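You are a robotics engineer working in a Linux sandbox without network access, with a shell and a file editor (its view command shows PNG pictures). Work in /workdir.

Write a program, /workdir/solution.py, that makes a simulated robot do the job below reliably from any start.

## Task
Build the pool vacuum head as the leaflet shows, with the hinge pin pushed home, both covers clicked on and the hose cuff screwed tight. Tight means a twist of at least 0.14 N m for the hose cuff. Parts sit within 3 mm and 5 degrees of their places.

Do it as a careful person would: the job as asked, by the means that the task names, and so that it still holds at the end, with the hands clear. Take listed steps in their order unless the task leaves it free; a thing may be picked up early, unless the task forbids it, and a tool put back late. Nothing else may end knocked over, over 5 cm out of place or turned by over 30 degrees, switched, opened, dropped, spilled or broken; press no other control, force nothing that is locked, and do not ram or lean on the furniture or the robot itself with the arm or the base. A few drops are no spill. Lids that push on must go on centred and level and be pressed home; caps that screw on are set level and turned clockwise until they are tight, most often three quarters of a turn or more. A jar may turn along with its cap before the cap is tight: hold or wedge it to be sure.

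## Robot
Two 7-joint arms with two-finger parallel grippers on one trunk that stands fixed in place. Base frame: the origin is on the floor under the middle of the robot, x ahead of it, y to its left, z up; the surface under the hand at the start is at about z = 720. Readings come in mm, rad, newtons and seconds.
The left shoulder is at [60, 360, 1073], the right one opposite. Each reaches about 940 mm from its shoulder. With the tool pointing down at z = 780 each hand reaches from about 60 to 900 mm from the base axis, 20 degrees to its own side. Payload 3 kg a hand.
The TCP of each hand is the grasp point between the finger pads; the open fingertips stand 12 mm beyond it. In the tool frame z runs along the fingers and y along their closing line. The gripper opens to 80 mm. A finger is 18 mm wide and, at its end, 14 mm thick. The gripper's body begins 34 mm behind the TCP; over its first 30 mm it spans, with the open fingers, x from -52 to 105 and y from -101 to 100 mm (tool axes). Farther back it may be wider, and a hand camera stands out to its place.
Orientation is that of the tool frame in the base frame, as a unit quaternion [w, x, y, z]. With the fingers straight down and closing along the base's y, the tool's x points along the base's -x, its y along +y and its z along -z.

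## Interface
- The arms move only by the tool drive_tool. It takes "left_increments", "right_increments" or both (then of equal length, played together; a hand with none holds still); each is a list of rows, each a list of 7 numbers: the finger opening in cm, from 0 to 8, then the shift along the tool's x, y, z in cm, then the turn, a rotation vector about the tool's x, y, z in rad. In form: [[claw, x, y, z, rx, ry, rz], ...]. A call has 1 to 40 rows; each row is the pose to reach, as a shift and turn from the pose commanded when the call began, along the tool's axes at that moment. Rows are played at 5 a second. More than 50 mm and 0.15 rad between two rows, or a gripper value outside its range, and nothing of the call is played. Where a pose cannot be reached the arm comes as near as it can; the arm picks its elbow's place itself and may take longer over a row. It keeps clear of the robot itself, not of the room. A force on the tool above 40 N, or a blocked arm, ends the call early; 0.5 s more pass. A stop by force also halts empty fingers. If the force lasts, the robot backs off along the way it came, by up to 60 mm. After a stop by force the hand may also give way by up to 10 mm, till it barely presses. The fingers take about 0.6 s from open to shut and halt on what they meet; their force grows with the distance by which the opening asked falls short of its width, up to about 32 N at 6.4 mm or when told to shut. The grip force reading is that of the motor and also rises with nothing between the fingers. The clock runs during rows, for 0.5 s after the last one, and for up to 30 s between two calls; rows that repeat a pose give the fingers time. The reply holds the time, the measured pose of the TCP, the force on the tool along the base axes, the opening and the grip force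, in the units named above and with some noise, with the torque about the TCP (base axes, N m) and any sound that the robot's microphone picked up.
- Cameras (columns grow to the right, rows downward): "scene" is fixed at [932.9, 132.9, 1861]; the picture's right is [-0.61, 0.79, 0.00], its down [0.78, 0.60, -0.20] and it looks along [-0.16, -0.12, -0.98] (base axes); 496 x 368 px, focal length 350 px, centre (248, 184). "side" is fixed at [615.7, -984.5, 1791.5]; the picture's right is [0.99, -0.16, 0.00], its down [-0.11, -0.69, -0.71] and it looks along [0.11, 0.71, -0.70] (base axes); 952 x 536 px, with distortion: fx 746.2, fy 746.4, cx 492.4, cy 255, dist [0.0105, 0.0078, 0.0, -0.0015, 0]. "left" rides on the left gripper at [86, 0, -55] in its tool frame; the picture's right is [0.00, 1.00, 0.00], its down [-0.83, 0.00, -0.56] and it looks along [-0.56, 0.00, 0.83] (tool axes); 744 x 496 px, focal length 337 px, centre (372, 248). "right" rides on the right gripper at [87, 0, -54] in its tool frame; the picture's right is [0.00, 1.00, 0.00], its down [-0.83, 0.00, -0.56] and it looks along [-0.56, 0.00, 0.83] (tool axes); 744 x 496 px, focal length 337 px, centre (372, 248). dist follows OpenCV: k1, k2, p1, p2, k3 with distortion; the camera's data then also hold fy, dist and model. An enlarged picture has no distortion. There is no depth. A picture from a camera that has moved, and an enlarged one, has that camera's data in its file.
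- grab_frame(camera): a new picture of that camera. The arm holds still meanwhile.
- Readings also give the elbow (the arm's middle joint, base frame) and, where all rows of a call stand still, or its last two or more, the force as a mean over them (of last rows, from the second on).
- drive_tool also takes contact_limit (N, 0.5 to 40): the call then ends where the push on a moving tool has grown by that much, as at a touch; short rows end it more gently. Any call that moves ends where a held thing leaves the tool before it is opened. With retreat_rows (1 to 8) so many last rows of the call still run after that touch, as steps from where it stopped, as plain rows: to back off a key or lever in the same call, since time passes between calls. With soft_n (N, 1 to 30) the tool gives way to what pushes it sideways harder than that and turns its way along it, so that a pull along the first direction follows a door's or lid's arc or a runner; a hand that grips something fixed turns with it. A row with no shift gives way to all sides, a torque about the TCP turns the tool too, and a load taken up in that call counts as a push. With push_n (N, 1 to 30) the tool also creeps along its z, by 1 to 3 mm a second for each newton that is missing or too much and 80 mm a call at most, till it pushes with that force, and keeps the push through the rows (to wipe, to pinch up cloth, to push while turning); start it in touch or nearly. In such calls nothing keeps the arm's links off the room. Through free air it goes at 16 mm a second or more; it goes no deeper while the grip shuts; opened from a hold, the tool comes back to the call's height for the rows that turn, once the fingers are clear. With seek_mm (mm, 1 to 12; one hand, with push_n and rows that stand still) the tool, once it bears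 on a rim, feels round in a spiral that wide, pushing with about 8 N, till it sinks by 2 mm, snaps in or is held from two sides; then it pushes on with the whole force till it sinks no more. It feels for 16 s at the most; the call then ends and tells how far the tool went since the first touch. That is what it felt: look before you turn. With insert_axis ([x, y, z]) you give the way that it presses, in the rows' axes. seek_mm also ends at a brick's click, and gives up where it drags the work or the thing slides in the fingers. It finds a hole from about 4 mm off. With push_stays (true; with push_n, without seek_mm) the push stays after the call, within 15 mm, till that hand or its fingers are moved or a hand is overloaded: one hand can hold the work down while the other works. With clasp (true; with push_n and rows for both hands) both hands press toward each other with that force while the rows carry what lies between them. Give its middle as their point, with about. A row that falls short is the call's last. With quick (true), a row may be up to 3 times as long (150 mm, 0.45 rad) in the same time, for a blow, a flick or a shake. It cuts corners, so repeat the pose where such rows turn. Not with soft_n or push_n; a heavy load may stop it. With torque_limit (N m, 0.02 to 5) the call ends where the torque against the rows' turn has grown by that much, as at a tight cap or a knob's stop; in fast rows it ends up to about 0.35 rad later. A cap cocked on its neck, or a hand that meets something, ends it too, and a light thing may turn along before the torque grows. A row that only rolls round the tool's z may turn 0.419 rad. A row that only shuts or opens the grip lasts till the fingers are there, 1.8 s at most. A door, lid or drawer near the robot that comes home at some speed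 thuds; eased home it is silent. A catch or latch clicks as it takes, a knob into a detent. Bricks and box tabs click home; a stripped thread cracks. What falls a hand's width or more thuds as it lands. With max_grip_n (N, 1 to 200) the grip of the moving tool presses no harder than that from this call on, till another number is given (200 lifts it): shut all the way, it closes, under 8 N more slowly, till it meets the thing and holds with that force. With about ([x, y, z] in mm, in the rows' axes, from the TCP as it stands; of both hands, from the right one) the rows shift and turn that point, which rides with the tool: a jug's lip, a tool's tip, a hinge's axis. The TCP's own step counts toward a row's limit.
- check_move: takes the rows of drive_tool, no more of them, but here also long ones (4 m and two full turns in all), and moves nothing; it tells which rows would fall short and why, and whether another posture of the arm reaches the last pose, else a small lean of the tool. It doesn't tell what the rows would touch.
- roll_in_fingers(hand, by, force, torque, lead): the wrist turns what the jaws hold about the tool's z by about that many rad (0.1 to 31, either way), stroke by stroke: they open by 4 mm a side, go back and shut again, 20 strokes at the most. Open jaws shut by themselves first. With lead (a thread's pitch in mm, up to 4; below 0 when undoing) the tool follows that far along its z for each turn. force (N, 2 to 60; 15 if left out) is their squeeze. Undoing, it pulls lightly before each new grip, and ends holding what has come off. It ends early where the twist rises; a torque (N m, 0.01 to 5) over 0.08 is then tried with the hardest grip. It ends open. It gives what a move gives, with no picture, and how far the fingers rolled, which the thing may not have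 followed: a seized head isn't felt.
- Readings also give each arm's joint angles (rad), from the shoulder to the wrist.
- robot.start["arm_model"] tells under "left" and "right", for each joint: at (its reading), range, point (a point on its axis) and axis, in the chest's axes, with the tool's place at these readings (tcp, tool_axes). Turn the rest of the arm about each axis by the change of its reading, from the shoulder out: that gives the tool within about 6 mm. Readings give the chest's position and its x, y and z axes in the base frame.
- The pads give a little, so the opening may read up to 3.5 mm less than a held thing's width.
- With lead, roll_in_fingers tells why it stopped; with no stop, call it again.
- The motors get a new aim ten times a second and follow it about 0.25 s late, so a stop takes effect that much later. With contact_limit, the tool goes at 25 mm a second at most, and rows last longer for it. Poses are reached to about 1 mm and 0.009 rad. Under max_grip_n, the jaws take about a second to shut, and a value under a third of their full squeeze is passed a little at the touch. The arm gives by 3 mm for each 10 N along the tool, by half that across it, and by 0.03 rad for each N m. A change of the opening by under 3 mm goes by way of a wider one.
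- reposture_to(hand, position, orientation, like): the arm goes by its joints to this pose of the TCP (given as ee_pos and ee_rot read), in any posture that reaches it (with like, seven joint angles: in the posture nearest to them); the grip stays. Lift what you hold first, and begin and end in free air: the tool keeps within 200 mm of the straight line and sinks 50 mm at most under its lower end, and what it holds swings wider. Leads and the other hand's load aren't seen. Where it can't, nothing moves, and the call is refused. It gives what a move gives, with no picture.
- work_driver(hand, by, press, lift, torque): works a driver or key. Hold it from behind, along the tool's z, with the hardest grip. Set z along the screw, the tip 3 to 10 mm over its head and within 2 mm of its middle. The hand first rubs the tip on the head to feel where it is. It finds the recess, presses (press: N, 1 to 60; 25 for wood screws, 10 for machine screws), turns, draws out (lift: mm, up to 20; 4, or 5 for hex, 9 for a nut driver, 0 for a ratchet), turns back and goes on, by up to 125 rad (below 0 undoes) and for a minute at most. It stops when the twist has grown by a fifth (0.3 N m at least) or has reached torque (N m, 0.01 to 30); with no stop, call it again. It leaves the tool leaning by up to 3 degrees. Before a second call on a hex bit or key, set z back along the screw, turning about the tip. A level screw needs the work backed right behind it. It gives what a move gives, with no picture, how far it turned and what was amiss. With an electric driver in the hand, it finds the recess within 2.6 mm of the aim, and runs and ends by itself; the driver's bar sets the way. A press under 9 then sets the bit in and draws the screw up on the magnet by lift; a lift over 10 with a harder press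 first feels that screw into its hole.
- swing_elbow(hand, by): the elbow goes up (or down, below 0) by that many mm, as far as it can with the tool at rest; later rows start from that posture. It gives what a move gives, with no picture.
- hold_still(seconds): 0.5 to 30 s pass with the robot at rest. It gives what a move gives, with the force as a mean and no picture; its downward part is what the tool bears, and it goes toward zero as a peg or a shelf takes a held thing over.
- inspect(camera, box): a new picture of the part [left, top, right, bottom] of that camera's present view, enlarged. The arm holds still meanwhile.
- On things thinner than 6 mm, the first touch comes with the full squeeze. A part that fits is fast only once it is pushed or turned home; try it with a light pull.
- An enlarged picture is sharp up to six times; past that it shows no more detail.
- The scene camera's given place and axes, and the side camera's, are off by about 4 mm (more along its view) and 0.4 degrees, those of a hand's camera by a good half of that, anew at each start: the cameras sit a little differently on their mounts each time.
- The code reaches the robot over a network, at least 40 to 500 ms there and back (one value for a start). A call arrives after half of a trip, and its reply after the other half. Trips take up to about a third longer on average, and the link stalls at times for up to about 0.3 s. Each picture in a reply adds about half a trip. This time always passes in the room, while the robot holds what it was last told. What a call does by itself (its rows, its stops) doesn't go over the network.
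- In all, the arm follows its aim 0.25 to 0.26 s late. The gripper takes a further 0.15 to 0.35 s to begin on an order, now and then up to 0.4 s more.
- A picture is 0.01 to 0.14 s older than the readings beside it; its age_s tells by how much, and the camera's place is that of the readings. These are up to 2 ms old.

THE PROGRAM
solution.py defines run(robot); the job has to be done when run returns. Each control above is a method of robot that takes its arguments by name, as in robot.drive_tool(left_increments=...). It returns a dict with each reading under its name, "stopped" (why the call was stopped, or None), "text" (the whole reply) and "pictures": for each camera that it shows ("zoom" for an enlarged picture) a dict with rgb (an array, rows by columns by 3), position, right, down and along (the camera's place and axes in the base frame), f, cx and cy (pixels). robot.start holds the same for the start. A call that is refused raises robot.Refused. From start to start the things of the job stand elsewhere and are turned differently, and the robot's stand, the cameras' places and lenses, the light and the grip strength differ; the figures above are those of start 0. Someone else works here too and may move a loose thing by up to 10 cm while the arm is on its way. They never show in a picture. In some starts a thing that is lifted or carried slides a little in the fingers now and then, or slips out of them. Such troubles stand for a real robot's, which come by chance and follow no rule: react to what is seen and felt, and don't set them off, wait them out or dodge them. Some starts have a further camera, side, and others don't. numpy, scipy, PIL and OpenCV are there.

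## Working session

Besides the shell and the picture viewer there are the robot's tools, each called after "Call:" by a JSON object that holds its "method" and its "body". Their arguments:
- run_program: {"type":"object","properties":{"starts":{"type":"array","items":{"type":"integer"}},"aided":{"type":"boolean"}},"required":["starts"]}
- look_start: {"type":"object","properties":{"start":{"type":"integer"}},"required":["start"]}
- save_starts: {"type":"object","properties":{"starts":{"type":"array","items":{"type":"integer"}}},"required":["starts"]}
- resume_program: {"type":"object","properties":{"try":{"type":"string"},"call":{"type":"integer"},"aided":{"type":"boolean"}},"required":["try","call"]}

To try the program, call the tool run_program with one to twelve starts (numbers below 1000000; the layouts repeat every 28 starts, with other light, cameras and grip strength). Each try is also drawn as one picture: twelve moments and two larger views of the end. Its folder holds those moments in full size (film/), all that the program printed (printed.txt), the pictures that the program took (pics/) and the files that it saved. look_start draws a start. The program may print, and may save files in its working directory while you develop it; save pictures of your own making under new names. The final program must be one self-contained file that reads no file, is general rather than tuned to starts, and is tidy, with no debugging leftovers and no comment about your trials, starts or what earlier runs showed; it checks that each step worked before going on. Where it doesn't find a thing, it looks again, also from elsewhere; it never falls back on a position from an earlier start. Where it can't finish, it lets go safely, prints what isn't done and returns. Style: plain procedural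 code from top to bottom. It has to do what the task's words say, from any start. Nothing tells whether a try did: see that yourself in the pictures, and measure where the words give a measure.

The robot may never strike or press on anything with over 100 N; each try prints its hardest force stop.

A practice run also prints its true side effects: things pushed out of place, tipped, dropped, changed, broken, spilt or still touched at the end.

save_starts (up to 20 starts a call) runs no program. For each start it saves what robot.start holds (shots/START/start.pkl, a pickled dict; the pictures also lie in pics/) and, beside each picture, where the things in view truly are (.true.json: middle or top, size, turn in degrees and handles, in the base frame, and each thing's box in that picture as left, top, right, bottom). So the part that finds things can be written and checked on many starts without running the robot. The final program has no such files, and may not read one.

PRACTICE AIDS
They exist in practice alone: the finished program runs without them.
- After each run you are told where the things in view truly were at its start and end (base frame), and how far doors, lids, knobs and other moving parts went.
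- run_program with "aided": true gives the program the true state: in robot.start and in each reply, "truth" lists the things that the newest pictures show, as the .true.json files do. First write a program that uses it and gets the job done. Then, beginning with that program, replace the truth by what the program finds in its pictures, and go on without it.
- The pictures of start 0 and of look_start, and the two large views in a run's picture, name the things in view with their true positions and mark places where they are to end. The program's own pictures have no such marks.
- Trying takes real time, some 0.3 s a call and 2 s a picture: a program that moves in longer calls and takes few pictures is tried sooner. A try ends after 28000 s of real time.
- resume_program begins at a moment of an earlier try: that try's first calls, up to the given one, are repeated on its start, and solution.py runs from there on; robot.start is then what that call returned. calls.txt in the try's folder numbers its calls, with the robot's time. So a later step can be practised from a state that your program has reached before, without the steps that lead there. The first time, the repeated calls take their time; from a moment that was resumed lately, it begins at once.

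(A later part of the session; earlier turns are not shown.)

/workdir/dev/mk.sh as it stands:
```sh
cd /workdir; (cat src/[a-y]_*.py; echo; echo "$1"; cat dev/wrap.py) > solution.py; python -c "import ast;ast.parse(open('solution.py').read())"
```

View /workdir/runs/044_start2098/film.png

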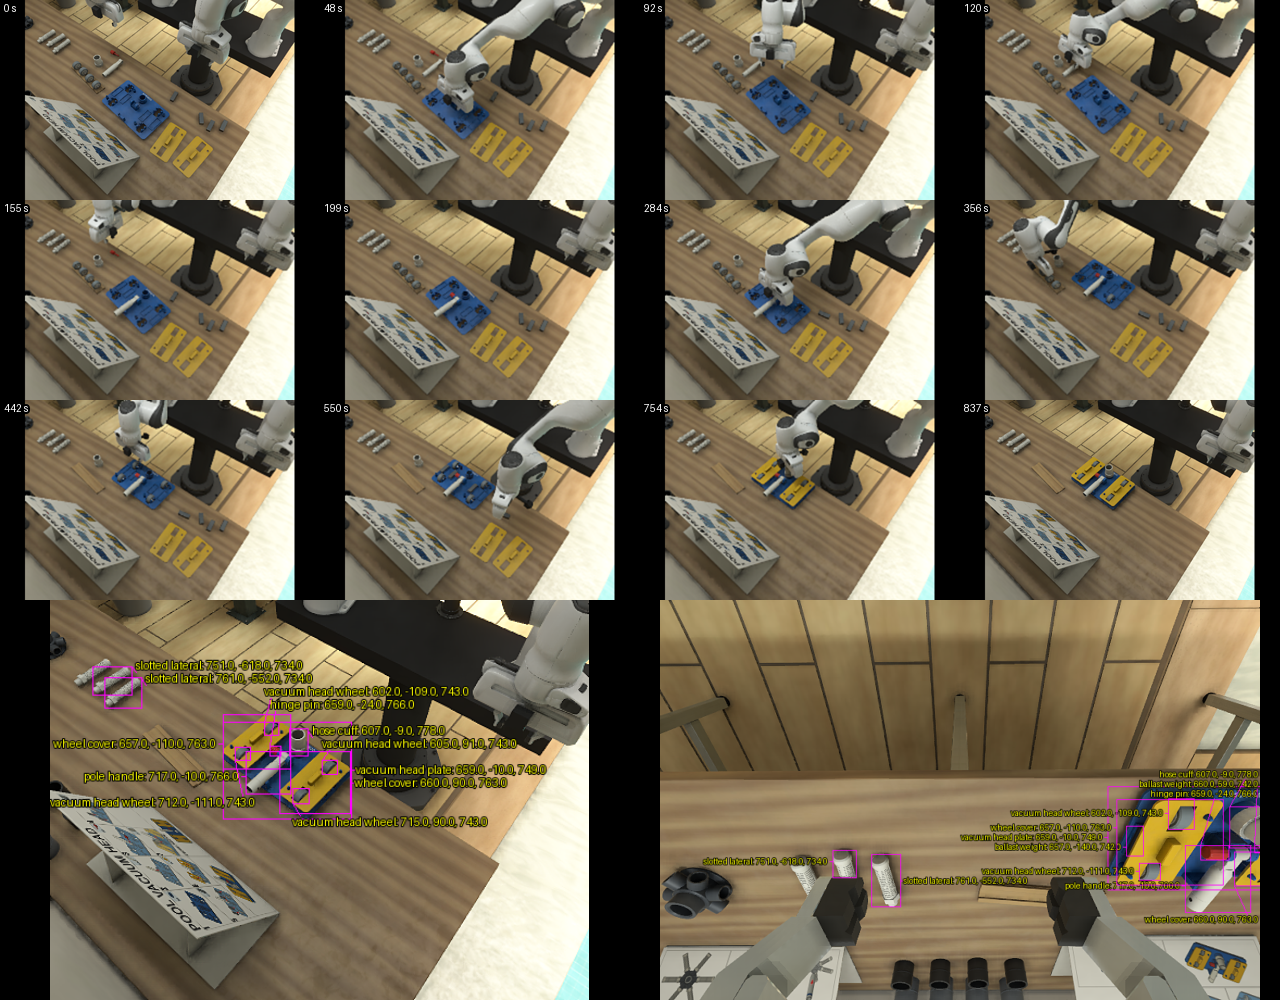

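View /workdir/runs/044_start2093/film.png

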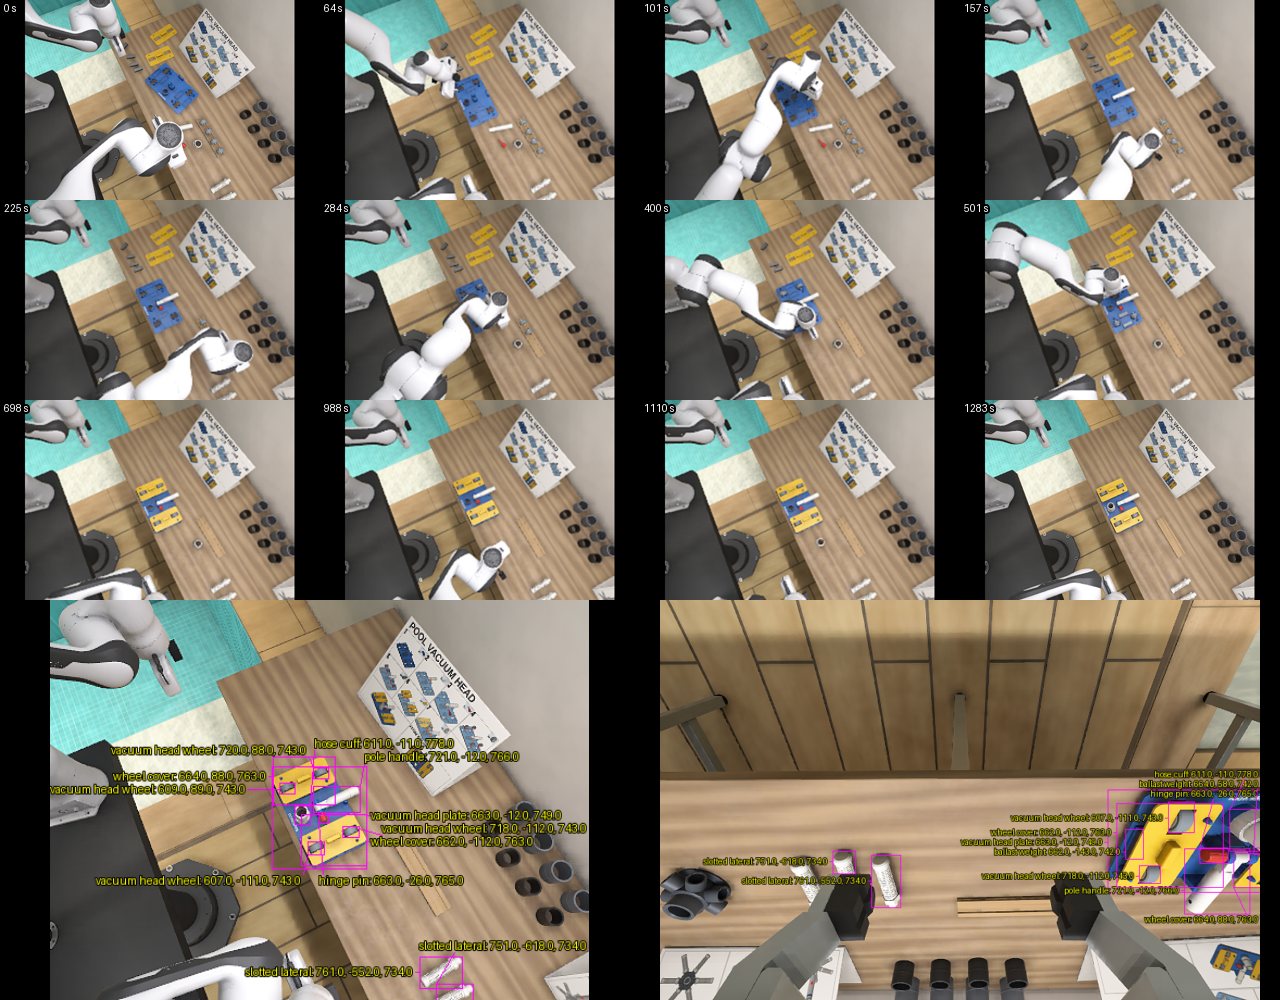

